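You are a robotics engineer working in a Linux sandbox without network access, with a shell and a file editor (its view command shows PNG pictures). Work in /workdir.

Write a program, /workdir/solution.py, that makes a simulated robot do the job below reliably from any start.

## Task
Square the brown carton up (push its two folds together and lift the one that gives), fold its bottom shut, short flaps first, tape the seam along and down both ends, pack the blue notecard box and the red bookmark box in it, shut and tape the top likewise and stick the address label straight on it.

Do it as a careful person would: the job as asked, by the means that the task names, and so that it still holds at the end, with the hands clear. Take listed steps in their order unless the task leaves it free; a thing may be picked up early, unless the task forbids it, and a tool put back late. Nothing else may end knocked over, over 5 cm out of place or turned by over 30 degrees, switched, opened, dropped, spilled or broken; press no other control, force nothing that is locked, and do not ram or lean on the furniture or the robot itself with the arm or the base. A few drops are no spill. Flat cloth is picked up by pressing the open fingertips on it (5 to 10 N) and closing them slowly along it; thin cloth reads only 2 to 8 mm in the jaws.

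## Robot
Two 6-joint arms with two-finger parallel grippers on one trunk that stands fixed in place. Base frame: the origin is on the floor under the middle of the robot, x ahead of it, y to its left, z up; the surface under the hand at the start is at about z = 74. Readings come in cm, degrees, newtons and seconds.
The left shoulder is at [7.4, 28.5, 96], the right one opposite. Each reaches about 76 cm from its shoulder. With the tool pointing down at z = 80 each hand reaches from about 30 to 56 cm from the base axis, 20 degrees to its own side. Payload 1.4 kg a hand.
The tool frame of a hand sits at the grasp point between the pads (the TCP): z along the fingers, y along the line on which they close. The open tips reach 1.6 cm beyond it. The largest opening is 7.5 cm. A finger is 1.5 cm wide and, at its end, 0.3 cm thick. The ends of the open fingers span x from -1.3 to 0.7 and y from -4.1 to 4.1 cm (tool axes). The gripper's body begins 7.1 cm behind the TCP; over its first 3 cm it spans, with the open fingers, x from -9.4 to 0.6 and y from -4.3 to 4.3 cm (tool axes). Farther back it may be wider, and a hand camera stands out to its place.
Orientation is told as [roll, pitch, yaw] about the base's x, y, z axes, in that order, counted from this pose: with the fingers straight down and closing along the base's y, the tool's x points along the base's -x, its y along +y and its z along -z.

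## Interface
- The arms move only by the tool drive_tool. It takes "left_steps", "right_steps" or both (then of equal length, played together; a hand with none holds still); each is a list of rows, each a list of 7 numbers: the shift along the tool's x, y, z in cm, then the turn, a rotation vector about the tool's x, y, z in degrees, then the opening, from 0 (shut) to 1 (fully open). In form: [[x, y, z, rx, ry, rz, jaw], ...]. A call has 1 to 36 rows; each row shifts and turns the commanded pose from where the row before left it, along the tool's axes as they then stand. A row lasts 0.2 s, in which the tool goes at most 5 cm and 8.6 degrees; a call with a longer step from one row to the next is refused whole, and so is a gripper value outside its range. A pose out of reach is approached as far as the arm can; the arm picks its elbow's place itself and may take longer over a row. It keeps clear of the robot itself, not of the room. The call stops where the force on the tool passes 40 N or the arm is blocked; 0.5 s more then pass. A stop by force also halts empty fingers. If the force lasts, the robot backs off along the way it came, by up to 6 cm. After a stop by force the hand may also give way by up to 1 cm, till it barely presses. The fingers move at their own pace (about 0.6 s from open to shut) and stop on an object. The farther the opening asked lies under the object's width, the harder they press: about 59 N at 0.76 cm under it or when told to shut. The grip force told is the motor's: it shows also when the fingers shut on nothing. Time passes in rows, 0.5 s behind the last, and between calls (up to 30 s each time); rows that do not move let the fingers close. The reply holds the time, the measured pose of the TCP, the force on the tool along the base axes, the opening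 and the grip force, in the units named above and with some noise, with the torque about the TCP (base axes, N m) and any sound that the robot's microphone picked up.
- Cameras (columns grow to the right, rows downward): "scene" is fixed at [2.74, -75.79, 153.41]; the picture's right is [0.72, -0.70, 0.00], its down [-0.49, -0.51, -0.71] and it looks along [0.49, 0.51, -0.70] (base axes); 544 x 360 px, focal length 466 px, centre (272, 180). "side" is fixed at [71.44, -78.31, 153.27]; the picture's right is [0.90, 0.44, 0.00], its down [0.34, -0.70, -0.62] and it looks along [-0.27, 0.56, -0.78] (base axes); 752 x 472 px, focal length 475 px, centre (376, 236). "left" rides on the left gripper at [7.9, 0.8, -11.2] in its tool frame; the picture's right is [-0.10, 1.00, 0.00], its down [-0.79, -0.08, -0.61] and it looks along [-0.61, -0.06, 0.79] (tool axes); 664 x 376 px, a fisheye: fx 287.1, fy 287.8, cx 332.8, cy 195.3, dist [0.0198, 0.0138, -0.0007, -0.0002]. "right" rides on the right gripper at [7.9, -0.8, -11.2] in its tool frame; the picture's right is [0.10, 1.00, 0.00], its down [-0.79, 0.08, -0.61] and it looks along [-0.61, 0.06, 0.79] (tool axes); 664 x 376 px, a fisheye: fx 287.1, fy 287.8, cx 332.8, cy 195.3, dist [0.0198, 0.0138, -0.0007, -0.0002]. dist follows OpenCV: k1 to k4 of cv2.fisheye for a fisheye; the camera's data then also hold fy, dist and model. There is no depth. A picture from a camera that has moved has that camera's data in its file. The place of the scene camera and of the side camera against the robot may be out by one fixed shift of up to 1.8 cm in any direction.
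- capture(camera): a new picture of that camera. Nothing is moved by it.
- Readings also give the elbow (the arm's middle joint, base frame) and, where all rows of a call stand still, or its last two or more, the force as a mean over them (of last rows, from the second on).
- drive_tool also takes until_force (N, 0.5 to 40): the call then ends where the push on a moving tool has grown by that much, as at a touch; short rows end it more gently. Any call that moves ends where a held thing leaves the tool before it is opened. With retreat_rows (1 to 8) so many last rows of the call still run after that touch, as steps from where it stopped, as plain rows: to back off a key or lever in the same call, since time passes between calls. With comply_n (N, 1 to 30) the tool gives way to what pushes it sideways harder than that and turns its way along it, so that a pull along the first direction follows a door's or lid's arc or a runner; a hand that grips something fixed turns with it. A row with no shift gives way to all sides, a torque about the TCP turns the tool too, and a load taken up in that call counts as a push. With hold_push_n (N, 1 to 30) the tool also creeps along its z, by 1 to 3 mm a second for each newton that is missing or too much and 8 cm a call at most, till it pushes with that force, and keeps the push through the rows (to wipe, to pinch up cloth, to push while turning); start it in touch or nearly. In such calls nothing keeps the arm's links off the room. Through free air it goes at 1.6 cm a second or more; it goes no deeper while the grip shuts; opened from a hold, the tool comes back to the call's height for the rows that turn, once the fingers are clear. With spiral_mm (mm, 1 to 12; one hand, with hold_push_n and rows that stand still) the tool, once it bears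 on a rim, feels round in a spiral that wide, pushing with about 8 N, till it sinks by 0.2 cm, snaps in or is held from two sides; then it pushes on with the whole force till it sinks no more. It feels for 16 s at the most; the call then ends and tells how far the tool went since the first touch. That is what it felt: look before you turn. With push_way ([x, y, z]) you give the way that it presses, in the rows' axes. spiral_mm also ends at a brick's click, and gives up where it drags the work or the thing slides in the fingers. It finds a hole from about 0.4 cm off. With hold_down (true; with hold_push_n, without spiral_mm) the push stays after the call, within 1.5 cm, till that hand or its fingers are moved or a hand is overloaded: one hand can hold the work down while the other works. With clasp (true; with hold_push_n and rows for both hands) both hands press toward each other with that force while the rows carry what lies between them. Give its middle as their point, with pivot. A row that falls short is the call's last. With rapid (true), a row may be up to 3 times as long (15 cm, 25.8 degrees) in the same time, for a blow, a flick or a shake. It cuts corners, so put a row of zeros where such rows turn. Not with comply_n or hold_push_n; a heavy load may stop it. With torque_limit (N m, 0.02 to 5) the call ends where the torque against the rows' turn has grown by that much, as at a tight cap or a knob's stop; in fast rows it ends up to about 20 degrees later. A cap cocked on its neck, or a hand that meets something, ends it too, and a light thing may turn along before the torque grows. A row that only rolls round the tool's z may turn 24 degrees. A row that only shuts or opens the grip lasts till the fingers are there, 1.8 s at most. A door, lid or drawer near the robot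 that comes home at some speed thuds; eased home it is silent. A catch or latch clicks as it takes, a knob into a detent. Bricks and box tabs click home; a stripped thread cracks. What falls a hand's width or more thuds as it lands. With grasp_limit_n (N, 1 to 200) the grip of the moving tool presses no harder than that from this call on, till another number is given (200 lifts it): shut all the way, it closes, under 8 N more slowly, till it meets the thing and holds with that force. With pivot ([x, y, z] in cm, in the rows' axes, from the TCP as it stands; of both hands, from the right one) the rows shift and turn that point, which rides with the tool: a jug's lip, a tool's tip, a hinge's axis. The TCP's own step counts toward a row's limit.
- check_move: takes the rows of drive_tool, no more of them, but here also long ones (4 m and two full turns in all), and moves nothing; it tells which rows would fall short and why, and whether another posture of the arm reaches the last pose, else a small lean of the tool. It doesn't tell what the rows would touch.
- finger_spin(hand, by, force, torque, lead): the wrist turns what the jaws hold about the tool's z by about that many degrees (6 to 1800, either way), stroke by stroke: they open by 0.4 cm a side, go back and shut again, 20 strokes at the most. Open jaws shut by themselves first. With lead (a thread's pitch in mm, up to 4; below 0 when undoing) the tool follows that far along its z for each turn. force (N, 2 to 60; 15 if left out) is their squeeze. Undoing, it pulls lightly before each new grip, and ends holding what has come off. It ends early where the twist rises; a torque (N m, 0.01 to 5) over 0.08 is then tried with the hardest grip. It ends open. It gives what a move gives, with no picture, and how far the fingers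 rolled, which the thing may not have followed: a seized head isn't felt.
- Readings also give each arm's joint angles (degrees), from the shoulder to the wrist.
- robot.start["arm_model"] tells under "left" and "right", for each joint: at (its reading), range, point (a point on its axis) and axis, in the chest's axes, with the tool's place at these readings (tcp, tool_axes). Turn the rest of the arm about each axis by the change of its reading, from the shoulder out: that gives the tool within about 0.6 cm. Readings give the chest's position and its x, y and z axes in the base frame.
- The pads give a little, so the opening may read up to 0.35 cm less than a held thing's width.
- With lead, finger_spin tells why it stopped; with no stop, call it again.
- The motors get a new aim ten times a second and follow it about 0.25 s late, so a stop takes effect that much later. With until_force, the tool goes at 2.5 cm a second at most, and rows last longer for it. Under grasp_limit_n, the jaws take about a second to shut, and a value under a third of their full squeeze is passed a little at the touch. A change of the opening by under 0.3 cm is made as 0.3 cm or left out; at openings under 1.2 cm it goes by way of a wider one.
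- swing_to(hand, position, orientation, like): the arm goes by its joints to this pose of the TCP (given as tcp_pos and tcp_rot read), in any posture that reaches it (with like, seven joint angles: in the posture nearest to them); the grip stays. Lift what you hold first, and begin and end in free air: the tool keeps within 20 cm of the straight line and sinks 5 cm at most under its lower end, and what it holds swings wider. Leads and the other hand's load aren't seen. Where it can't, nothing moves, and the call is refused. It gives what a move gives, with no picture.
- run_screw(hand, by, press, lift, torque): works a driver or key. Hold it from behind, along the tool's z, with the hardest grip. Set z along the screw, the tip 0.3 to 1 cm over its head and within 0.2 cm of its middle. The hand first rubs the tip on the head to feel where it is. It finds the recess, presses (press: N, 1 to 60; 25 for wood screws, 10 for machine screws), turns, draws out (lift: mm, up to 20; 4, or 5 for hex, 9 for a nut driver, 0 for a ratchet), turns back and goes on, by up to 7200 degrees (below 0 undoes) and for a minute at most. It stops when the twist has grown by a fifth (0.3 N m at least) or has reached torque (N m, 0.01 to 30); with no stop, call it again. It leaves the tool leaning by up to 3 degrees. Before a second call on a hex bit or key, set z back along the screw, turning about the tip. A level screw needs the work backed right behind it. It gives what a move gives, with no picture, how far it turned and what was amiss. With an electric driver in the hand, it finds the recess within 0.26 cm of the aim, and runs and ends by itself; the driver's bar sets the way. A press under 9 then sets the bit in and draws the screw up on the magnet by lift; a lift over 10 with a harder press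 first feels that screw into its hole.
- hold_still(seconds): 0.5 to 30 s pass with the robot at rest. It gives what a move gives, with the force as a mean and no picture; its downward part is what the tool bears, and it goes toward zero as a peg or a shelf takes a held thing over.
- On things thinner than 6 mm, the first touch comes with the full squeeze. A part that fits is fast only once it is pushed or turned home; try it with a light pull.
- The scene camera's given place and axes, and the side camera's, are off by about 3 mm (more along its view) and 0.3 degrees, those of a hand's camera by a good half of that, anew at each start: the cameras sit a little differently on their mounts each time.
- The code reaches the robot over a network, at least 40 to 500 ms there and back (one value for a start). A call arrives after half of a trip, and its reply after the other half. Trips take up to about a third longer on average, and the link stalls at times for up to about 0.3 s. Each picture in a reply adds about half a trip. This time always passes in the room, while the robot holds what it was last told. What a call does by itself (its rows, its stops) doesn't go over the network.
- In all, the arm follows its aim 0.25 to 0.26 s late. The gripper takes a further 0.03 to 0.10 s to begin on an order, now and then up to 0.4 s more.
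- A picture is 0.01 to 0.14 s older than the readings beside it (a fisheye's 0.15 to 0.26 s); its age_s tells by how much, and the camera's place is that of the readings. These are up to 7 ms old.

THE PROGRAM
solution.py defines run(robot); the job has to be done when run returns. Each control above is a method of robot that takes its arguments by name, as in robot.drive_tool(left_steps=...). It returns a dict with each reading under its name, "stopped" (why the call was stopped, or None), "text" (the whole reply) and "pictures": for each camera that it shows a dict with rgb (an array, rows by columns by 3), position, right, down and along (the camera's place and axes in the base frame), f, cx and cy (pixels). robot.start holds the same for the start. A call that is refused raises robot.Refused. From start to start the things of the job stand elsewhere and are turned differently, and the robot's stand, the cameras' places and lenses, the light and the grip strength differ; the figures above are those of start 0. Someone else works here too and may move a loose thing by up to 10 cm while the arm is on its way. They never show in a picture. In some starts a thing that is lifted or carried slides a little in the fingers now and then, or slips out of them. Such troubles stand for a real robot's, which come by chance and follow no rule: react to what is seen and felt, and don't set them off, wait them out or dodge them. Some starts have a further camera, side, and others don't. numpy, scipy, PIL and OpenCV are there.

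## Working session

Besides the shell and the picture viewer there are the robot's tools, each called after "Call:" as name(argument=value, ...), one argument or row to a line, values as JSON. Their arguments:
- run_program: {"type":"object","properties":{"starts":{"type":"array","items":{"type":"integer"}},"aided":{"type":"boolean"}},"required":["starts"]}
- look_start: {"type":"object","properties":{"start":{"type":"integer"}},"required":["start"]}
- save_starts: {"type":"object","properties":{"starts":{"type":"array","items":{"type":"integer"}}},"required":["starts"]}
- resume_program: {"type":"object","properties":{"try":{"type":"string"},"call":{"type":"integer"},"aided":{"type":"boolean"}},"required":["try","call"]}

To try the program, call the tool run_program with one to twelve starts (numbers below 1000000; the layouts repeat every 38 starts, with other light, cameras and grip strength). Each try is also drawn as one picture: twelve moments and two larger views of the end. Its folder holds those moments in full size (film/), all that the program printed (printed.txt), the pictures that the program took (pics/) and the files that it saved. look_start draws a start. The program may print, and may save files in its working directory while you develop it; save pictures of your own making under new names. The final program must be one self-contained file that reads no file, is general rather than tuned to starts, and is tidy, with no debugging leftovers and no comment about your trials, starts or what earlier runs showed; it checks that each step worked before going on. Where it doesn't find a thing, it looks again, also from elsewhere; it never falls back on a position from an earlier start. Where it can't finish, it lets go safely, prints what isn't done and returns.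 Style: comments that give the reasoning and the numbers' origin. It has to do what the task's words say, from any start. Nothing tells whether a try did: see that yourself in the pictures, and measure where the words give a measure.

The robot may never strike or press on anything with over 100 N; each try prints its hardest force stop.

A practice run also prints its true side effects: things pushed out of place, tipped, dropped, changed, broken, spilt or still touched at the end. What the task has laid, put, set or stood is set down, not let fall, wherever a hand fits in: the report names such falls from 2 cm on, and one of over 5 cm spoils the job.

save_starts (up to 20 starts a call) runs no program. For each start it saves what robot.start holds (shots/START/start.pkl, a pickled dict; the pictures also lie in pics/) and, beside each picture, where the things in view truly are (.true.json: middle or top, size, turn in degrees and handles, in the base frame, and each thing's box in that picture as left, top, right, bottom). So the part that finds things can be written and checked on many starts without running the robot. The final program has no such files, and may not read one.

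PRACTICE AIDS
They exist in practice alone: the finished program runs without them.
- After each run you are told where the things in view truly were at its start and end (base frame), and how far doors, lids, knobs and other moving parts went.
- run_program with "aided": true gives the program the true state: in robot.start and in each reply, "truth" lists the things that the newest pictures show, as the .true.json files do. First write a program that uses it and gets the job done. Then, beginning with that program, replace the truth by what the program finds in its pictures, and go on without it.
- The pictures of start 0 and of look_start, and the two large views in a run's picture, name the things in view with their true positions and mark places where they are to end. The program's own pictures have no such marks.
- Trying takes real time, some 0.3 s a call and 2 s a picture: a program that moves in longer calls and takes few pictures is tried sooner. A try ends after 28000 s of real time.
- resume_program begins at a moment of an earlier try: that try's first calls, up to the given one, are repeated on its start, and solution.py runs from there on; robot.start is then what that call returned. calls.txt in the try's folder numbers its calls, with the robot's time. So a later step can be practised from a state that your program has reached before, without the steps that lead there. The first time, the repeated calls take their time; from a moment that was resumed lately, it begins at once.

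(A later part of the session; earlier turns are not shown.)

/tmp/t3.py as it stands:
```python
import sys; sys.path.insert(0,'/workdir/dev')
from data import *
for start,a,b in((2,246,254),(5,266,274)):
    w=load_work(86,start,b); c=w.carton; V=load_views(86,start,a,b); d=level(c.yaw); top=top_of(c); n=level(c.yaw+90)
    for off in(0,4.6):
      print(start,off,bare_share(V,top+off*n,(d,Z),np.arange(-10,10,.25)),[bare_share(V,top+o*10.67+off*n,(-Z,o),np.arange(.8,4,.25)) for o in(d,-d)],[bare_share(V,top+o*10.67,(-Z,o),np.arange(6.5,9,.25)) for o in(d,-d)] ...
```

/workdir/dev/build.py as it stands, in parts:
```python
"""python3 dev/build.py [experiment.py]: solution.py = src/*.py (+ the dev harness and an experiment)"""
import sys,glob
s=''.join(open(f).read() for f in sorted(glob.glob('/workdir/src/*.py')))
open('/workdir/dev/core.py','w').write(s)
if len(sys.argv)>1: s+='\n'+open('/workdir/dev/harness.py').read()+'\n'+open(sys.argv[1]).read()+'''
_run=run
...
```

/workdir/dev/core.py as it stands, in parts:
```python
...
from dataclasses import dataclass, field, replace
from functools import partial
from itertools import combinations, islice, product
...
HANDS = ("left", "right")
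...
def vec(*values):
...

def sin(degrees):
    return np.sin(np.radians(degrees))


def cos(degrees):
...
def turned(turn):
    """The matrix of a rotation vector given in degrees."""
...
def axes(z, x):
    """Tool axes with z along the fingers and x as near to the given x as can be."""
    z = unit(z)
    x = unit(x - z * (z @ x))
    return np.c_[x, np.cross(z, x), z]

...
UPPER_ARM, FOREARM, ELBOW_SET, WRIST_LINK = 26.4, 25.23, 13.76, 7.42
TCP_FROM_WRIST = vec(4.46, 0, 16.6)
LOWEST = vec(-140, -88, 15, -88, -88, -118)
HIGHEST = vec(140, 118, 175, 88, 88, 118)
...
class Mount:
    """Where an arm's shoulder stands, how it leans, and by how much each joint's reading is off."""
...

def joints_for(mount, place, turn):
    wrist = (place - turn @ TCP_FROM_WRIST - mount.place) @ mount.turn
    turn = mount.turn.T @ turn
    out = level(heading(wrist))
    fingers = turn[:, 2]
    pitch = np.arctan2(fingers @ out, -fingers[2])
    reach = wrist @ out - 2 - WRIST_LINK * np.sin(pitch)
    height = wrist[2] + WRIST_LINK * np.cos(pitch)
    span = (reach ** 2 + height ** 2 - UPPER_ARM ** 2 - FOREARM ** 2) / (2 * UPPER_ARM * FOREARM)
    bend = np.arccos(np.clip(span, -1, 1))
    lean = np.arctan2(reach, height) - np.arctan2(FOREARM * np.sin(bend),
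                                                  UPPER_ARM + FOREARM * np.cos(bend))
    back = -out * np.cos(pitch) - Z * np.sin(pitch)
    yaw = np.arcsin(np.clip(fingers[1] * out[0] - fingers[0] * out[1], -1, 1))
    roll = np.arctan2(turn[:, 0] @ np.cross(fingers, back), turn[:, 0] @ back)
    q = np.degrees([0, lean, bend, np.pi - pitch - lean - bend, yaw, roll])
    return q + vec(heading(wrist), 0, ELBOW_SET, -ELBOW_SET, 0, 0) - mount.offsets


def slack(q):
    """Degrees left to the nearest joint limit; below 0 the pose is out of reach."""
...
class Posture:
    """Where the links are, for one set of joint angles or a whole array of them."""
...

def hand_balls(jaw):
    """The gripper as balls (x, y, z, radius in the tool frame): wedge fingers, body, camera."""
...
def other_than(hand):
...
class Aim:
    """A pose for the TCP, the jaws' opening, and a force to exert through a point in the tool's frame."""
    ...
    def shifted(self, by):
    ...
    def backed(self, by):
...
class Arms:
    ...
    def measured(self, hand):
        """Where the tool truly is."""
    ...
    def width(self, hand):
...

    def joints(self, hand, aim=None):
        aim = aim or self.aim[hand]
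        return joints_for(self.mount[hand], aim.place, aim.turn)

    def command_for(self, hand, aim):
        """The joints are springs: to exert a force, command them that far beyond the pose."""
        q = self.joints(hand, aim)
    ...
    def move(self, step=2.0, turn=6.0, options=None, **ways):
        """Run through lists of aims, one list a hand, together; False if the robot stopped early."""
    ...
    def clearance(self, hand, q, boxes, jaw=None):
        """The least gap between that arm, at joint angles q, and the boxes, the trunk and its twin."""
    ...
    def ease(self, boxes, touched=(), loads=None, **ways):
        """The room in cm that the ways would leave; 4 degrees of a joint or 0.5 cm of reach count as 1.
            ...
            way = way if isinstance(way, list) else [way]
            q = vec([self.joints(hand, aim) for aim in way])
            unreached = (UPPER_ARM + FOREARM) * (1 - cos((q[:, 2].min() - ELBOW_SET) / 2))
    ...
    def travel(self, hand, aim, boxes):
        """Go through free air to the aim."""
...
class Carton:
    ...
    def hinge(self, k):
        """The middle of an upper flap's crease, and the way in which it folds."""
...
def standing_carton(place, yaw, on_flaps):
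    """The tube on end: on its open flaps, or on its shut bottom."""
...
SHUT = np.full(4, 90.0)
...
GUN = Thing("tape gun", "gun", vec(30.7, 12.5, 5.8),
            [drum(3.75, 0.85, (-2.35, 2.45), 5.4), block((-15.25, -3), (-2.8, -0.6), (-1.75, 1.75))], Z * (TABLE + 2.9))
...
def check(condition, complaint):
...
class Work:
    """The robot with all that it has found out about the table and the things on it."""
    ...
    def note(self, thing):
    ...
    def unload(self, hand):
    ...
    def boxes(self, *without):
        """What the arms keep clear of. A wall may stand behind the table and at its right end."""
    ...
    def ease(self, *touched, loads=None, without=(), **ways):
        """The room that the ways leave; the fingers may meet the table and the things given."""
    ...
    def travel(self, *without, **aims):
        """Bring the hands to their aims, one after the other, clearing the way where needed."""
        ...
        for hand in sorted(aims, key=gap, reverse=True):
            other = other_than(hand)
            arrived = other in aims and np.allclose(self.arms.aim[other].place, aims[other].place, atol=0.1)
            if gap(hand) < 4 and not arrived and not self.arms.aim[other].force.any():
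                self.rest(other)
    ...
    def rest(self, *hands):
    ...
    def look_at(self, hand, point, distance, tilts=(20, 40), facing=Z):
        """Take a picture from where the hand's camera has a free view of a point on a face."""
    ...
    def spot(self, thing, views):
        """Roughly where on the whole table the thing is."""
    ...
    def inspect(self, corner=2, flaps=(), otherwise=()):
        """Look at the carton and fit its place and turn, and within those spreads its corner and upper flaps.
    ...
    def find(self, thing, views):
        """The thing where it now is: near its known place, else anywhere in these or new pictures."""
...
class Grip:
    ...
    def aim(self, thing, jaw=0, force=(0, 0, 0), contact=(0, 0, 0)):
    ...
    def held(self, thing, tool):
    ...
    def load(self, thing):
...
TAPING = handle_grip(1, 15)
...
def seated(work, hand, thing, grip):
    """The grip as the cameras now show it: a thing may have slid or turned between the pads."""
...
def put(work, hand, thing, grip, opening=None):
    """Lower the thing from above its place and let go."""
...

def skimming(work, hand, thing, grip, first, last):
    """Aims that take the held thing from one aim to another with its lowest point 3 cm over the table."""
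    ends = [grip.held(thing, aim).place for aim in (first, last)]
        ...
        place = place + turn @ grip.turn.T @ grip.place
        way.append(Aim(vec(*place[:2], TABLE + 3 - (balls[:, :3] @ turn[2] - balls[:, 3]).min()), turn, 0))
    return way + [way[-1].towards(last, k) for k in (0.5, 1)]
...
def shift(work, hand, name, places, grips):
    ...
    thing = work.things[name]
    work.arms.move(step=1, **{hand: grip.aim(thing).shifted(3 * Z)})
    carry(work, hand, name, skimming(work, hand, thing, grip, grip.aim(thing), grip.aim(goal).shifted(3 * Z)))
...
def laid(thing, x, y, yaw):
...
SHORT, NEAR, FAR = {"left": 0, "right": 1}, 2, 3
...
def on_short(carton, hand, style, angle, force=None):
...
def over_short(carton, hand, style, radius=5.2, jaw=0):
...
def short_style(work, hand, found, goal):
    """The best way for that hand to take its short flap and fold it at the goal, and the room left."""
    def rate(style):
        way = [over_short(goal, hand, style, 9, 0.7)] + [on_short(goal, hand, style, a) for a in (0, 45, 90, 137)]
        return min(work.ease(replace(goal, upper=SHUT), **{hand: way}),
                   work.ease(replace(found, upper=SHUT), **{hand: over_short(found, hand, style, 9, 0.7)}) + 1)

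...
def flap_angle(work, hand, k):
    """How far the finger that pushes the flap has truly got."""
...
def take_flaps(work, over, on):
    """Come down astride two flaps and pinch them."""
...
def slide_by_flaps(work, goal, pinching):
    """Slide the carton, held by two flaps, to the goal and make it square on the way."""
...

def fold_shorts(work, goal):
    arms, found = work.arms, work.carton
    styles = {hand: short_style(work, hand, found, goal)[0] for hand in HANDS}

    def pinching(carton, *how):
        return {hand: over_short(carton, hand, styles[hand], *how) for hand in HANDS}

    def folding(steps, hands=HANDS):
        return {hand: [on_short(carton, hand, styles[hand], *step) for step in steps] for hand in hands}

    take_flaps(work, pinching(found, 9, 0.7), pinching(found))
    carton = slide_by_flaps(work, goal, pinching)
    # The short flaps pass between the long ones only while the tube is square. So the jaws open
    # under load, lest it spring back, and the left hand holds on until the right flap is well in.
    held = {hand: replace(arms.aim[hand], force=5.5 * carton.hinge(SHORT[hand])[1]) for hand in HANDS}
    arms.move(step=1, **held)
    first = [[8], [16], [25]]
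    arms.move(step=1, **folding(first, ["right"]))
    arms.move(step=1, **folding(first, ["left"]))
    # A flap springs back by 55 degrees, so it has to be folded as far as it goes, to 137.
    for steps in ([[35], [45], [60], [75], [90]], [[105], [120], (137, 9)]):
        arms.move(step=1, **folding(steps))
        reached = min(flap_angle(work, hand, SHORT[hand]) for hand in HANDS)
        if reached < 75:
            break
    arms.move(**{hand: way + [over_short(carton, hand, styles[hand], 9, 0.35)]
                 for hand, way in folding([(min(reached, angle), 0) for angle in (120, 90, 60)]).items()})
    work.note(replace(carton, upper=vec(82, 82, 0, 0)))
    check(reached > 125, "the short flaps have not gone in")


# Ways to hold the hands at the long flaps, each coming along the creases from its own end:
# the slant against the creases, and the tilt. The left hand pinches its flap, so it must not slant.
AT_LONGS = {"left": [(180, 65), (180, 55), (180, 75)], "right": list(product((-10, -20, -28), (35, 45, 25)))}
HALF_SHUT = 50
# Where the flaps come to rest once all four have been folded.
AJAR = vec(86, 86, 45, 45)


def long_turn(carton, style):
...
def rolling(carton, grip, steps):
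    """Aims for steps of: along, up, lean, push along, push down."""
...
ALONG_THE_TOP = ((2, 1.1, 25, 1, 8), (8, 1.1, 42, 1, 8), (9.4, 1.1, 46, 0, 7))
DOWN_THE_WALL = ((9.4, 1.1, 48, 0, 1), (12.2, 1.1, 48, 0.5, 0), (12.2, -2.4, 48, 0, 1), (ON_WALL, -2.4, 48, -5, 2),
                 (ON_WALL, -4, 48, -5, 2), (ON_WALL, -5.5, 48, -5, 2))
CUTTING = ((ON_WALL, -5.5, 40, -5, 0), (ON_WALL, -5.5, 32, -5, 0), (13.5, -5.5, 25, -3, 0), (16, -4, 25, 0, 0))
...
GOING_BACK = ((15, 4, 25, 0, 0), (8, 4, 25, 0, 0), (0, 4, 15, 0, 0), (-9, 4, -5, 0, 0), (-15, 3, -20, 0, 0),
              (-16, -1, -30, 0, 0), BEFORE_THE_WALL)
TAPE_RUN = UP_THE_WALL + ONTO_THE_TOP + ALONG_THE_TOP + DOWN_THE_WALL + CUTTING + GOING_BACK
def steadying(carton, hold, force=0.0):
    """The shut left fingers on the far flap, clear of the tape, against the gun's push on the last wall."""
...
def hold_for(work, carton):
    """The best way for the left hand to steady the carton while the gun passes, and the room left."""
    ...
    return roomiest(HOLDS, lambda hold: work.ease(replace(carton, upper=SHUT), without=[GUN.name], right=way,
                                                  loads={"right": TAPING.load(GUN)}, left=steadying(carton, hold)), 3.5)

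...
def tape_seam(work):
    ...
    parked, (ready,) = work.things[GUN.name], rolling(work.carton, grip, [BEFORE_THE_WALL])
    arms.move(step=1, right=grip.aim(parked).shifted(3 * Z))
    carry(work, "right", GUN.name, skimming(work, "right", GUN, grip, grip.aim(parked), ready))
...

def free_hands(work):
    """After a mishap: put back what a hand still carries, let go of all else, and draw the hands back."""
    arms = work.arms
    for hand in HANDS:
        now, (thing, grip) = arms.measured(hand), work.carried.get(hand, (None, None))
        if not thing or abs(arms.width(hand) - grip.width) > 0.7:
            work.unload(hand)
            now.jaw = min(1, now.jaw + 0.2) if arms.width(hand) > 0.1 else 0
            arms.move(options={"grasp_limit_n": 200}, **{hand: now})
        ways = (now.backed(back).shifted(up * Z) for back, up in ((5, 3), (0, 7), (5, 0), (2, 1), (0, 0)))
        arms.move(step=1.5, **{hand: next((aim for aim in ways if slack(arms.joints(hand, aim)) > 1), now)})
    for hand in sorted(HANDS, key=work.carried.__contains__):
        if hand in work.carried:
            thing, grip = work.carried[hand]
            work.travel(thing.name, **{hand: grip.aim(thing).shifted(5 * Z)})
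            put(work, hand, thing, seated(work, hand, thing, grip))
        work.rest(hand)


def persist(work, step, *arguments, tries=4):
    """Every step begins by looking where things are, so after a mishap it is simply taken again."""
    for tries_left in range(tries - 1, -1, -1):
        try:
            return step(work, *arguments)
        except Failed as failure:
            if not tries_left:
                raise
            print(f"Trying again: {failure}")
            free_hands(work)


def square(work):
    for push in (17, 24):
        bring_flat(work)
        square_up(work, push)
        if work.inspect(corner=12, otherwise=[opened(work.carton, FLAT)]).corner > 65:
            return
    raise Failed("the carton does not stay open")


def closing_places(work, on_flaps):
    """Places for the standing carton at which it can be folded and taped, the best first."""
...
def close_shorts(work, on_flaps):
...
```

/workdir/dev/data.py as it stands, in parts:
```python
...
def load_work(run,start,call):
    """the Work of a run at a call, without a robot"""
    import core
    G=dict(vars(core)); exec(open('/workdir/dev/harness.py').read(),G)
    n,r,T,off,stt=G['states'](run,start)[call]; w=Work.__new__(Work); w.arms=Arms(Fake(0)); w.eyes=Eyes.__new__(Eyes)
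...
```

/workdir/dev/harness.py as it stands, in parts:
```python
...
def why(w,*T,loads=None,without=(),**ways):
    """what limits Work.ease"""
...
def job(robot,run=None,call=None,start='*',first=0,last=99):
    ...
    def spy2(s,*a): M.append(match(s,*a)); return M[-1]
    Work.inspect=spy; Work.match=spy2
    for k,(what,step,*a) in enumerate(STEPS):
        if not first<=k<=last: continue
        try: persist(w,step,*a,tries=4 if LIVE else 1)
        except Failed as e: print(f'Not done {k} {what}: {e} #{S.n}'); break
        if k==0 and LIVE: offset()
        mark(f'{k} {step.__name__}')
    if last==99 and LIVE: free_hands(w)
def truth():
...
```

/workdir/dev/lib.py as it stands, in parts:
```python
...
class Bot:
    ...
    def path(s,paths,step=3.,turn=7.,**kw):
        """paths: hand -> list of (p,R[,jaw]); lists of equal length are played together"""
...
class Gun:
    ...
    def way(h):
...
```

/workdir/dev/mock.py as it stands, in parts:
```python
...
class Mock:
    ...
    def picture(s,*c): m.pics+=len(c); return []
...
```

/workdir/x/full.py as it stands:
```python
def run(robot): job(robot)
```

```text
def persist(work, step, *arguments, tries=4):
    """Every step begins by looking where things are, so after a mishap it is simply taken again."""
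    for tries_left in range(tries - 1, -1, -1):
        try:
            return step(work, *arguments)
        except Failed as failure:
            if not tries_left:
                raise
            print(f"Trying again: {failure}")
            free_hands(work)


def square(work):
    for push in (17, 24):
        bring_flat(work)
        square_up(work, push)
        if work.inspect(corner=12, otherwise=[opened(work.carton, FLAT)]).corner > 65:
            return
    raise Failed("the carton does not stay open")


def closing_places(work, on_flaps):
    """Places for the standing carton at which it can be folded and taped, the best first."""
    def room(carton):
        shut, gun = replace(carton, upper=SHUT), {"right": TAPING.load(GUN)}
        return least((lambda: 2 * work.over_table(carton.box().corners()) + 2,
                      lambda: work.gap_round(carton, GUN.name),
                      lambda: short_style(work, "left", carton, carton)[1],
                      lambda: work.ease(shut, without=[GUN.name], loads=gun, right=rolling(carton, TAPING, TAPE_RUN)),
                      lambda: long_style(work, carton, "right")[1] + 0.5,
                      lambda: long_style(work, carton, "left")[1],
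                      lambda: short_style(work, "right", carton, carton)[1],
                      lambda: hold_for(work, carton)[1] - 1.5))

    spots = sorted(product(work.edge + np.arange(9, 30, 2), range(-26, -3, 2), (128, 122, 134)),
                   key=lambda s: np.linalg.norm((vec(s) - (42 if on_flaps else 45, -14, 128)) * (1, 1, 0.3)))
    return best_first((standing_carton(spot[:2], spot[2], on_flaps) for spot in spots), room)


def erect(work, places):
    lying = work.carton
    try:
        stand_up(work, places(work))
    except Failed as failure:
        print(f"Looking again: {failure}")
        free_hands(work)
    check(work.inspect(corner=12, otherwise=[lying]).turn[2, 2] > 0.9, "the carton does not stand")


def close_shorts(work, on_flaps):
    goal = work.carton if on_flaps else next(closing_places(work, on_flaps), None)
    check(goal, "there is no room to close the carton")
    fold_shorts(work, goal)
    check(work.inspect(corner=3, flaps=(8, 8, 3, 3)).upper[:2].min() > 60, "a short flap has sprung back")


def close_longs(work):
    fold_longs(work)
    check(work.inspect(flaps=(2, 2, 6, 6)).upper[2:].min() > 25, "a long flap has sprung back")


def tape(work):
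    for _ in range(3):
        heard = tape_seam(work)
        work.inspect()
        gaps = gaps_in_tape(work)
        print("tape", heard, np.round(gaps, 2))
        if max(gaps) < 0.2:
            return
        work.note(replace(work.carton, upper=vec(86, 86, 45, 45)))


STEPS = (("finding the things", survey),
         ("laying the tape gun ready", turn_gun),
         ("making room", clear_goods),
         ("squaring the carton up", square),
         ("standing it bottom up", erect, partial(closing_places, on_flaps=True)),
         ("folding the bottom's short flaps", close_shorts, True),
         ("folding the bottom's long flaps", close_longs),
         ("taping the bottom", tape),
         ("tipping the carton over", lay_down),
         ("standing it upright", erect, packing_places),
         *((f"packing the {good.name}", pack, good) for good in GOODS),
         ("folding the top's short flaps", close_shorts, False),
         ("folding the top's long flaps", close_longs),
         ("taping the top", tape),
         ("sticking the label on", stick_label),
         ("checking the label", check_label),
         ("putting the tape gun back", return_gun))


def run(robot):
    work = Work(robot)
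    for done, (_, step, *arguments) in enumerate(STEPS):
        try:
            persist(work, step, *arguments)
        except (Failed, robot.Refused) as failure:
            print(f"Stopped, as {failure}. Not done: {', '.join(what for what, *_ in STEPS[done:])}.")
            break
    free_hands(work)Traceback (most recent call last):
  File "/tmp/t3.py", line 2, in <module>
    from data import *
  File "/workdir/dev/data.py", line 3, in <module>
    from core import *
  File "/workdir/dev/core.py", line 2382, in <module>
    ("putting the tape gun back", reready_gun))
                                  ^^^^^^^^^^^
NameError: name 'reready_gun' is not defined. Did you mean: 'ready_gun'?
```

```bash
cd /workdir && cat > dev/ed.py <<'E'
import glob
def _f(f): return glob.glob(f'/workdir/src/{f}*.py')[0] if f[:2].isdigit() else f
def sub(f,a,b,n=1):
    f=_f(f); s=open(f).read(); assert a in s,(f,a); open(f,'w').write(s.replace(a,b,n))
def cut(f,a,b,new):
    """replace from the text a up to (not including) the text b (None: the end)"""
    f=_f(f); s=open(f).read(); i=s.index(a); j=len(s) if b is None else s.index(b,i); open(f,'w').write(s[:i]+new+s[j:])
E
PYTHONPATH=dev python3 - <<'E'
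from ed import *
sub('90','reready_gun','return_gun')
E
python3 dev/build.py x/full.py; python3 /tmp/t3.py; python3 dev/hist.py 86 146 161 33 2>&1 | cut -c1-170; ./lg 86:17 | head -0; python3 - <<'E'
import sys; sys.path.insert(0,'/workdir/dev')
from data import *
w=load_work(86,17,156); c=w.carton
for h in HANDS: print(h,short_style(w,h,c,c),short_style(w,h,replace(c,corner=90),replace(c,corner=90)),w.arms.mount[h].offsets,w.arms.mount[h].place)
print(w.edge,c.place,c.yaw); g=next(closing_places(w,True)); print(g.place,g.yaw)
E
```

```text
2 0 0.0 [np.float64(0.0), np.float64(0.0)] [np.float64(1.0), np.float64(0.4)]
2 4.6 1.0 [np.float64(1.0), np.float64(1.0)] [np.float64(1.0), np.float64(0.4)]
5 0 0.0 [np.float64(0.0), np.float64(0.0)] [np.float64(1.0), np.float64(0.4)]
5 4.6 1.0 [np.float64(1.0), np.float64(1.0)] [np.float64(1.0), np.float64(0.4)]
#146  c[41.6 -12.2 86.1] hd134 th90 sh71 B:0,-0,0,-9 T:1,0,2,-1 L e[0.1 -0.2 0.2] F[0 0.3 -0.1] w3.8 R e[0.1 0.2 0.1] F[0.2 -0.3 -0.1] w5.2  
#147  c[41.6 -12.2 86.1] hd134 th90 sh71 B:0,-0,0,-9 T:1,0,2,-1 L e[0.3 -0.1 0.2] F[-0.2 0.1 -0.3] w5.2  
#148  c[41.6 -12.2 86.1] hd134 th90 sh71 B:0,-0,0,-9 T:1,0,2,-1 L e[0.3 -0.2 -0.1] F[-0.4 0.3 0.8] w5.2 R e[0.1 0.1 0] F[0 -0.2 0.2] w5.2  
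#149  c[42.0 -12.7 86.2] hd135 dz01 sh70 B:-8,1,0,-9 T:1,0,1,-1 L e[0.1 0.2 -0.3] F[-0.3 -0.2 0.8] w0.2 R e[0.6 -0.3 0.1] F[-0.6 0.6 0.1] w0.2  
#151  c[41.9 -12.5 86.3] hd136 dz02 sh87 B:-7,0,0,-9 T:1,0,1,-1 L e[-0.4 0.4 -0.2] F[0.7 -0.4 0.3] w0.2 R e[0.5 -0.1 0.3] F[-0.4 0.4 -0.4] w0.2  
#152  c[41.9 -12.5 86.3] hd136 dz01 sh87 B:-6,0,0,-9 T:1,0,1,-1 L e[-0.4 0.4 -0.2] F[4.4 -4.5 0.3] w0.3 R e[0.4 0 0.3] F[-4.0 4.2 -0.4] w0.2  
#153  c[42.0 -12.8 86.2] hd136 th90 sh87 B:-7,29,0,-9 T:1,0,1,-1 R e[0.4 0 -0.2] F[-4.2 3.6 -1.4] w2.7  
#154  c[41.4 -12.7 86.1] hd136 th90 sh80 B:18,30,-1,-9 T:1,0,1,-1 L e[-0.8 0.3 -0.2] F[4.6 -4.0 -2.4] w2.7  
#155  c[42.2 -13.0 86.1] hd135 th90 sh86 B:75,82,-4,-11 T:1,0,-0,2 L e[-0.1 0.1 1.5] F[1.9 -1.6 -8.9] w2.7 R e[1.0 -0.7 0.8] F[-0.6 2.2 -7.7] w2.7  
#156  c[41.7 -12.5 86.1] hd135 th90 sh84 B:31,41,-2,-11 T:1,0,-0,2 L e[0.4 0.1 -0.4] F[-0.9 0.1 1.4] w2.7 R e[0.1 0.3 0.1] F[0 -0.5 -0.2] w2.7  
#157  c[41.7 -12.5 86.1] hd135 th90 sh84 B:31,41,-2,-11 T:1,0,-0,2 L e[0.2 -0.2 0.1] F[-0.1 0.2 -0.2] w4.2  
#159  c[41.7 -12.5 86.1] hd135 th90 sh84 B:31,41,-2,-11 T:1,0,-0,2 R e[0.1 0 0] F[-0.1 -0.1 0.1] w4.2  
#160  c[41.7 -12.5 86.1] hd135 th90 sh84 B:31,41,-2,-11 T:1,0,-0,2 R e[0.2 0.1 -0.6] F[-0.7 -0.3 2.1] w4.2  
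#161  c[41.7 -12.5 86.1] hd135 th90 sh84 B:31,41,-2,-11 T:1,0,-0,2 L e[0.3 -0.1 -0.1] F[-0.5 0.4 1.4] w4.2  
left ((40, 0), np.float64(2.000245375582484)) ((25, 10), np.float64(2.1049873449878795)) [ 0.78  0.06  0.33  2.54 -2.84 -0.25] [ 6.79 30.48 95.73]
right ((25, 0), np.float64(4.32072577032366)) ((25, 0), np.float64(4.3875046496403876)) [-0.19  0.36  0.15 -1.17  1.02  2.12] [  5.31 -30.37  95.84]
23.000000000000014 [39.51 -8.59 86.2 ] 132.95945273704086
[40.  -8.  86.2] 134.0
```

```bash
cd /workdir && PYTHONPATH=dev python3 - <<'E'
from ed import *
cut('65','def fold_shorts','# Ways to hold the hands at the long','''def fold_shorts(work, goal):
    """Fold the short flaps in, with the carton brought to the goal. Returns how far they went."""
    arms, carton, goal = work.arms, work.carton, replace(goal, corner=90)
    begun = carton.upper[:2].max() > 20
    styles = {hand: short_style(work, hand, carton, carton if begun else goal)[0] for hand in HANDS}

    def pinching(pose, *how):
        return {hand: over_short(pose, hand, styles[hand], *how) for hand in HANDS}

    def folding(steps, hands=HANDS):
        return {hand: [on_short(carton, hand, styles[hand], *step) for step in steps] for hand in hands}

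    def clear(hand):
        return over_short(replace(carton, upper=np.zeros(4)), hand, styles[hand], 9, 0.35)

    if begun:
        work.travel(**{hand: clear(hand) for hand in HANDS})
        arms.move(step=1, **folding([(0, 0), (20, 2)]))
    else:
        take_flaps(work, pinching(carton, 9, 0.7), pinching(carton))
        carton = slide_by_flaps(work, goal, pinching)
        # The short flaps pass between the long ones only while the tube is square. So the jaws open
        # under load, lest it spring back, and the left hand holds on until the right flap is well in.
        arms.move(step=1, **{hand: replace(arms.aim[hand], force=5.5 * carton.hinge(SHORT[hand])[1]) for hand in HANDS})
        for hand in HANDS[::-1]:
            arms.move(step=1, **folding([[8], [16], [25]], [hand]))
    # A flap springs back by 55 degrees, so it has to be folded as far as it goes, to 137.
    for steps in ([[35], [45], [60], [75], [90]], [[105], [120], (137, 9)]):
        arms.move(step=1, **folding(steps))
        reached = vec([flap_angle(work, hand, SHORT[hand]) for hand in HANDS])
        if reached.min() < 55:
            break
    back = folding([(min(*reached, angle), 0) for angle in (120, 90, 60)])
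    arms.move(**{hand: back[hand] + [clear(hand)] for hand in HANDS})
    work.note(replace(carton, upper=np.r_[np.maximum(reached - 55, 0), carton.upper[2:]]))
    return reached.min()


''')
sub('65','''work.ease(replace(found, upper=SHUT), **{hand: over_short(found, hand, style, 9, 0.7)}) + 1)''',
'''work.ease(replace(found, upper=SHUT), **{hand: taking}) + 1)''')
sub('65','''        return min(work.ease(replace(goal, upper=SHUT), **{hand: way}),''','''        taking = [over_short(replace(found, upper=np.zeros(4)), hand, style, radius, 0.7) for radius in (9, 5)]
        return min(work.ease(replace(goal, upper=SHUT), **{hand: way}),''')
sub('65','''way = [over_short(goal, hand, style, 9, 0.7)] + [on_short(goal, hand, style, a) for a in (0, 45, 90, 137)]''',
'''way = [on_short(goal, hand, style, angle) for angle in (0, 45, 90, 137)]
        way.append(way[0].shifted(4 * Z))''')
cut('90','def close_shorts','def close_longs','''def close_shorts(work, on_flaps):
    goal = work.carton if on_flaps else next(closing_places(work, on_flaps), None)
    check(goal, "there is no room to close the carton")
    reached = fold_shorts(work, goal)
    # From above, a flap inside the carton shows its angle only to some 20 degrees.
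    seen = work.inspect(corner=3, flaps=(8, 8, 3, 3)).upper[:2].min()
    check(reached > 120 and seen > 45, "the short flaps have not gone in")


''')
cut('90','def free_hands','def square','''def free_hands(work):
    """After a mishap: put back what a hand still carries, let go of all else, and draw the hands back."""
    arms = work.arms
    for hand in HANDS:
        now, (thing, grip) = arms.measured(hand), work.carried.get(hand, (None, None))
        if not thing or abs(arms.width(hand) - grip.width) > 0.7:
            if thing:
                fallen = grip.held(thing, now)
                work.note(laid(thing, *fallen.place[:2], fallen.yaw))
            work.unload(hand)
            now.jaw = min(1, now.jaw + 0.2) if arms.width(hand) > 0.1 else 0
            arms.move(options={"grasp_limit_n": 200}, **{hand: now})
        ways = (now.backed(back).shifted(up * Z) for back, up in ((5, 3), (0, 7), (5, 0), (2, 1), (0, 0)))
        arms.move(step=1.5, **{hand: next((aim for aim in ways if slack(arms.joints(hand, aim)) > 1), now)})
    for hand in sorted(HANDS, key=work.carried.__contains__):
        if hand in work.carried:
            thing, grip = work.carried[hand]
            work.travel(thing.name, **{hand: grip.aim(thing).shifted(5 * Z)})
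            put(work, hand, thing, seated(work, hand, thing, grip))
        work.rest(hand)


def recover(work):
    """Free the hands, and look for what they had carried."""
    carried = [(hand, thing.name) for hand, (thing, _) in work.carried.items()]
    free_hands(work)
    for hand, name in carried:
        thing = work.things[name]
        work.find(thing, work.look_at(hand, thing.place, 40) + work.picture(*work.eyes.fixed))


def persist(work, step, *arguments, tries=5):
    """Each step goes by where things were last seen, so after a mishap it is simply taken again."""
    for done in range(tries):
        try:
            if done:
                recover(work)
            return step(work, *arguments)
        except Failed as failure:
            if done == tries - 1:
                raise
            print(f"Trying again: {failure}")


''')
E
python3 dev/build.py x/full.py; (python3 dev/mock.py 5 6 17 & python3 dev/mock.py 2 8 33; wait) 2>&1 | cut -c1-300
```

```text
5 ok 302c 2983r 127p 46s stand the carton up=2.9/12s
6 ok 303c 2932r 127p 64s stand the carton up=3.4/24s
17 ok 303c 2947r 127p 92s stand the carton up=2.2/35s
2 ok 286c 2827r 118p 88s stand the carton up=3.4/36s
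8 ok 309c 3009r 131p 115s stand the carton up=3.2/40s tip the carton over=-0.3/11s
33 ok 302c 2930r 127p 62s stand the carton up=2.2/22s
```

```bash
cd /workdir && PYTHONPATH=dev python3 - <<'E'
from ed import *
sub('dev/harness.py','''    Work.inspect=spy; Work.match=spy2
''','''    Work.inspect=spy; Work.match=spy2
    carry0=carry
    def carry1(work,hand,name,way):
        o=other_than(hand); e=work.arms.ease(work.boxes(name),**{hand:way[1:],o:work.arms.aim[o]})
        if e<=0.5: print(f'> #{S.n} carry {name[:4]} by travel {e:.1f}',why(work,without=[name],**{hand:way[1:],o:work.arms.aim[o]}))
        carry0(work,hand,name,way)
    globals()['carry']=carry1
''')
E
python3 dev/build.py x/full.py; (python3 dev/mock.py 5  & python3 dev/mock.py 17; wait) 2>&1 | cut -c1-900
```

```text
5 ok 302c 2983r 127p 45s stand the carton up=2.9/12s > #17 carry blue by travel 0.4 lb36-red boo@7:0.4 lb38-label@8:2.5 > #95 carry tape by travel -0.1 lb24-carton@0:-0.1 rb53-carton@12:3.5 > #223 carry tape by travel -0.1 lb24-carton@0:-0.1 rb53-carton@12:3.5
17 ok 303c 2947r 127p 90s stand the carton up=2.2/35s > #97 carry tape by travel -0.1 lb24-carton@0:-0.1 rb53-carton@11:2.6 > #224 carry tape by travel -0.1 lb24-carton@0:-0.1 rb53-carton@11:2.3
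```

```bash
cd /workdir && PYTHONPATH=dev python3 - <<'E'
from ed import *
sub('50','''    other = other_than(hand)
    if work.arms.ease(work.boxes(name), **{hand: way[1:], other: work.arms.aim[other]}) > 0.5:
''','''    q = vec([work.arms.joints(hand, aim) for aim in way[1:]])
    if slack(q).min() > 2 and work.arms.clearance(hand, q, work.boxes(name)).min() > 0.5:
''')
sub('50','lowest point 3 cm over the table','lowest point just over the table')
sub('50','TABLE + 3 - (balls','TABLE + LOW - (balls')
sub('50','.shifted(3 * Z)','.shifted(LOW * Z)',9)
sub('50','def skimming','''# How high things are carried: just over the boxes.
LOW = 4


def skimming''')
sub('70','grip.aim(parked).shifted(3 * Z)','grip.aim(parked).shifted(LOW * Z)')
sub('dev/harness.py','''o=other_than(hand); e=work.arms.ease(work.boxes(name),**{hand:way[1:],o:work.arms.aim[o]})''','''q=vec([work.arms.joints(hand,a) for a in way[1:]]); e=min(slack(q).min()/4,work.arms.clearance(hand,q,work.boxes(name)).min())''')
sub('dev/harness.py','**{hand:way[1:],o:work.arms.aim[o]}))\n        carry0','**{hand:way[1:]}))\n        carry0')
E
python3 dev/build.py x/full.py; (python3 dev/mock.py 5  & python3 -m cProfile -s cumtime dev/mock.py 17 | grep -v "^$" | head -40 | cut -c1-130; wait) 2>&1 | cut -c1-900
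```

```text
5 ok 303c 2996r 127p 44s stand the carton up=2.9/12s
17 ok 305c 2994r 127p 122s stand the carton up=2.2/46s
         98487860 function calls (98452699 primitive calls) in 122.855 seconds
   Ordered by: cumulative time
   ncalls  tottime  percall  cumtime  percall filename:lineno(function)
    518/1    0.006    0.000  123.036  123.036 {built-in method builtins.exec}
        1    0.000    0.000  123.036  123.036 mock.py:1(<module>)
        1    0.000    0.000  122.451  122.451 solution.py:2585(run)
        1    0.000    0.000  122.451  122.451 solution.py:2582(run)
        1    0.000    0.000  122.451  122.451 solution.py:2554(job)
       18    0.000    0.000  122.445    6.802 solution.py:2319(persist)
3412/1271    0.069    0.000  105.770    0.083 solution.py:952(roomiest)
        6    0.004    0.001   95.219   15.870 solution.py:981(best_first)
      798    0.009    0.000   95.147    0.119 solution.py:971(least)
      792    0.006    0.000   95.145    0.120 solution.py:2343(room)
    33479    0.254    0.000   91.461    0.003 solution.py:1055(ease)
    34409    0.718    0.000   86.017    0.002 solution.py:391(ease)
      403    0.002    0.000   75.263    0.187 solution.py:1905(hold_for)
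      401    0.009    0.000   74.879    0.187 solution.py:2352(<lambda>)
    14508    0.151    0.000   74.361    0.005 solution.py:1908(<lambda>)
        2    0.000    0.000   50.307   25.153 solution.py:2369(close_shorts)
        9    0.000    0.000   49.411    5.490 mock.py:43(spy)
    81/80    0.000    0.000   49.334    0.617 {built-in method builtins.next}
        9    0.000    0.000   49.235    5.471 solution.py:964(choose)
        2    0.000    0.000   46.882   23.441 solution.py:2359(erect)
        2    0.000    0.000   46.505   23.252 solution.py:1544(stand_up)
        6    0.000    0.000   45.886    7.648 solution.py:1553(<genexpr>)
   413199    0.338    0.000   36.157    0.000 solution.py:307(joints)
   413245   12.283    0.000   35.824    0.000 solution.py:133(joints_for)
   686862    7.978    0.000   26.035    0.000 numeric.py:1556(cross)
    74703    1.117    0.000   23.883    0.000 solution.py:223(gap_to)
  1994482   21.956    0.000   21.956    0.000 {method 'reduce' of 'numpy.ufunc' objects}
   470382    7.119    0.000   21.034    0.000 solution.py:90(distance)
    15454    7.118    0.000   17.038    0.001 solution.py:230(gap_between)
  2106164    4.446    0.000   16.781    0.000 numeric.py:1482(moveaxis)
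   539040    3.208    0.000   15.565    0.000 _linalg.py:2623(norm)
    41394    0.305    0.000   14.264    0.000 solution.py:382(balls)
  4212328    6.563    0.000   10.388    0.000 numeric.py:1420(normalize_axis_tuple)
     1057    0.003    0.000   10.108    0.010 solution.py:1679(short_style)
     3972    0.058    0.000   10.088    0.003 solution.py:1681(rate)
       75    0.006    0.000    9.859    0.131 solution.py:447(travel)
```

```bash
cd /workdir && PYTHONPATH=dev python3 - <<'E'
from ed import *
import glob,re
cut('10','def joints_for','def slack','''def joints_for(mount, place, turn):
    """The joint angles for one pose of the TCP or a whole array of them."""
    x, y, height = ((place - turn @ TCP_FROM_WRIST - mount.place) @ mount.turn).T
    swing, turn = np.arctan2(y, x), mount.turn.T @ turn
    # The tool's axes by their parts outwards from the shoulder, sideways and up.
    out = turn[..., 0, :].T * np.cos(swing) + turn[..., 1, :].T * np.sin(swing)
    side = turn[..., 1, :].T * np.cos(swing) - turn[..., 0, :].T * np.sin(swing)
    up = turn[..., 2, :].T
    pitch, yaw = np.arctan2(out[2], -up[2]), np.arcsin(np.clip(side[2], -1, 1))
    back = -out * np.cos(pitch) - up * np.sin(pitch)
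    reach, height = np.hypot(x, y) - 2 - WRIST_LINK * np.sin(pitch), height + WRIST_LINK * np.cos(pitch)
    span = (reach ** 2 + height ** 2 - UPPER_ARM ** 2 - FOREARM ** 2) / (2 * UPPER_ARM * FOREARM)
    bend = np.arccos(np.clip(span, -1, 1))
    lean = np.arctan2(reach, height) - np.arctan2(FOREARM * np.sin(bend), UPPER_ARM + FOREARM * np.cos(bend))
    q = np.degrees([swing, lean, bend, np.pi - pitch - lean - bend, yaw, np.arctan2(-back[1], back[0])])
    return q.T + vec(0, 0, ELBOW_SET, -ELBOW_SET, 0, 0) - mount.offsets


''')
sub('10','''    def joints(self, hand, aim=None):
        aim = aim or self.aim[hand]
''','''    def joints(self, hand, aim=None):
        """The joint angles for an aim, the present one if none is given, or for a list of them."""
        aim = aim or self.aim[hand]
        if isinstance(aim, list):
            aim = Aim(vec([one.place for one in aim]), vec([one.turn for one in aim]))
''')
sub('10','q = vec([self.joints(hand, aim) for aim in way])','q = self.joints(hand, way)')
sub('50','q = vec([work.arms.joints(hand, aim) for aim in way[1:]])','q = work.arms.joints(hand, way[1:])')
sub('00','def sin(','''def cross(a, b):
    """As numpy's, which is slow for the many small arrays that the planning goes through."""
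    return a[..., (1, 2, 0)] * b[..., (2, 0, 1)] - a[..., (2, 0, 1)] * b[..., (1, 2, 0)]


def sin(''')
for f in glob.glob('src/*.py'):
    s=open(f).read(); open(f,'w').write(s.replace('np.cross(','cross('))
sub('10','def hand_balls(jaw):','@lru_cache\ndef hand_balls(jaw):')
sub('00','from functools import partial','from functools import lru_cache, partial')
E
cp dev/core.py /tmp/core_old.py; python3 dev/build.py x/full.py; python3 - <<'E'
import sys; sys.path[:0]=['/workdir/dev','/tmp']
from data import *
import core_old as o
r=np.random.default_rng(1); m=Mount(vec(6,30,96),turned((1,2,0)),r.normal(0,2,6)); q=r.uniform(LOWEST,HIGHEST,(200,6)); P=Posture(m,q)
a=joints_for(m,P.place,P.turn); b=vec([o.joints_for(m,p,t) for p,t in zip(P.place,P.turn)]); print(abs(a-b).max(),abs(joints_for(m,P.place[3],P.turn[3])-b[3]).max())
G=dict(vars(sys.modules['core'])); exec(open('/workdir/dev/harness.py').read(),G)
w=load_work(86,17,156)
for spot in((40,-8,134),(42,-14,128),(45,-14,128)):
  for on in(True,False):
    c=standing_carton(spot[:2],spot[2],on); h,room=hold_for(w,c); print(spot,on,h,round(room,1),G['why'](w,replace(c,upper=SHUT),without=[GUN.name],right=rolling(c,TAPING,ALONG_THE_TOP+DOWN_THE_WALL+CUTTING+GOING_BACK),loads={'right':TAPING.load(GUN)},left=steadying(c,h)),'|',G['why'](w,replace(c,upper=SHUT),without=[GUN.name],right=rolling(c,TAPING,TAPE_RUN),loads={'right':TAPING.load(GUN)}))
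E
```

```text
5.009326287108706e-13 0.0
(40, -8, 134) True (-2, -105, 72, -80) 3.3 twin@0:3.3 lJ5=-68@0:5.0 | rb9-mast@11:5.3 rJ5=64@26:6.1
(40, -8, 134) False (2, -90, 72, -45) 0.3 rb17-trunk@8:0.3 twin@0:2.3 | rb17-trunk@15:0.3 rb8-mast@12:5.2
(42, -14, 128) True (-2, -105, 72, -45) 3.1 twin@0:3.1 rJ5=66@19:5.6 | rJ5=66@26:5.6 rb17-trunk@15:8.0
(42, -14, 128) False (2, -90, 72, -45) 1.7 rb17-trunk@8:1.7 twin@0:2.2 | rb17-trunk@15:1.7 rJ5=66@26:5.6
(45, -14, 128) True (5, -105, 72, -80) 3.0 twin@1:3.0 lJ5=-68@0:5.1 | rJ5=65@26:5.8 rb17-trunk@15:9.2
(45, -14, 128) False (5, -105, 60, -80) 2.9 twin@1:2.9 rb17-trunk@8:4.3 | rb17-trunk@15:4.3 rb42-leaflet@26:5.3
```

```bash
cd /workdir && PYTHONPATH=dev python3 - <<'E'
from ed import *
sub('90','hold_for(work, carton)[1] - 1.5','hold_for(work, carton)[1] - 0.7')
sub('70','left=steadying(carton, hold)), 3.5)','left=steadying(carton, hold)), 3)')
E
python3 dev/build.py x/full.py; (python3 dev/mock.py 5 6 17 & python3 dev/mock.py 2 8 33; wait) 2>&1 | cut -c1-300
```

```text
2 ok 290c 2887r 118p 11s
8 ok 305c 2917r 127p 15s
33 ok 305c 2956r 127p 14s
5 ok 303c 2985r 127p 15s
6 ok 306c 2947r 127p 10s
17 ok 305c 2977r 127p 16s
```

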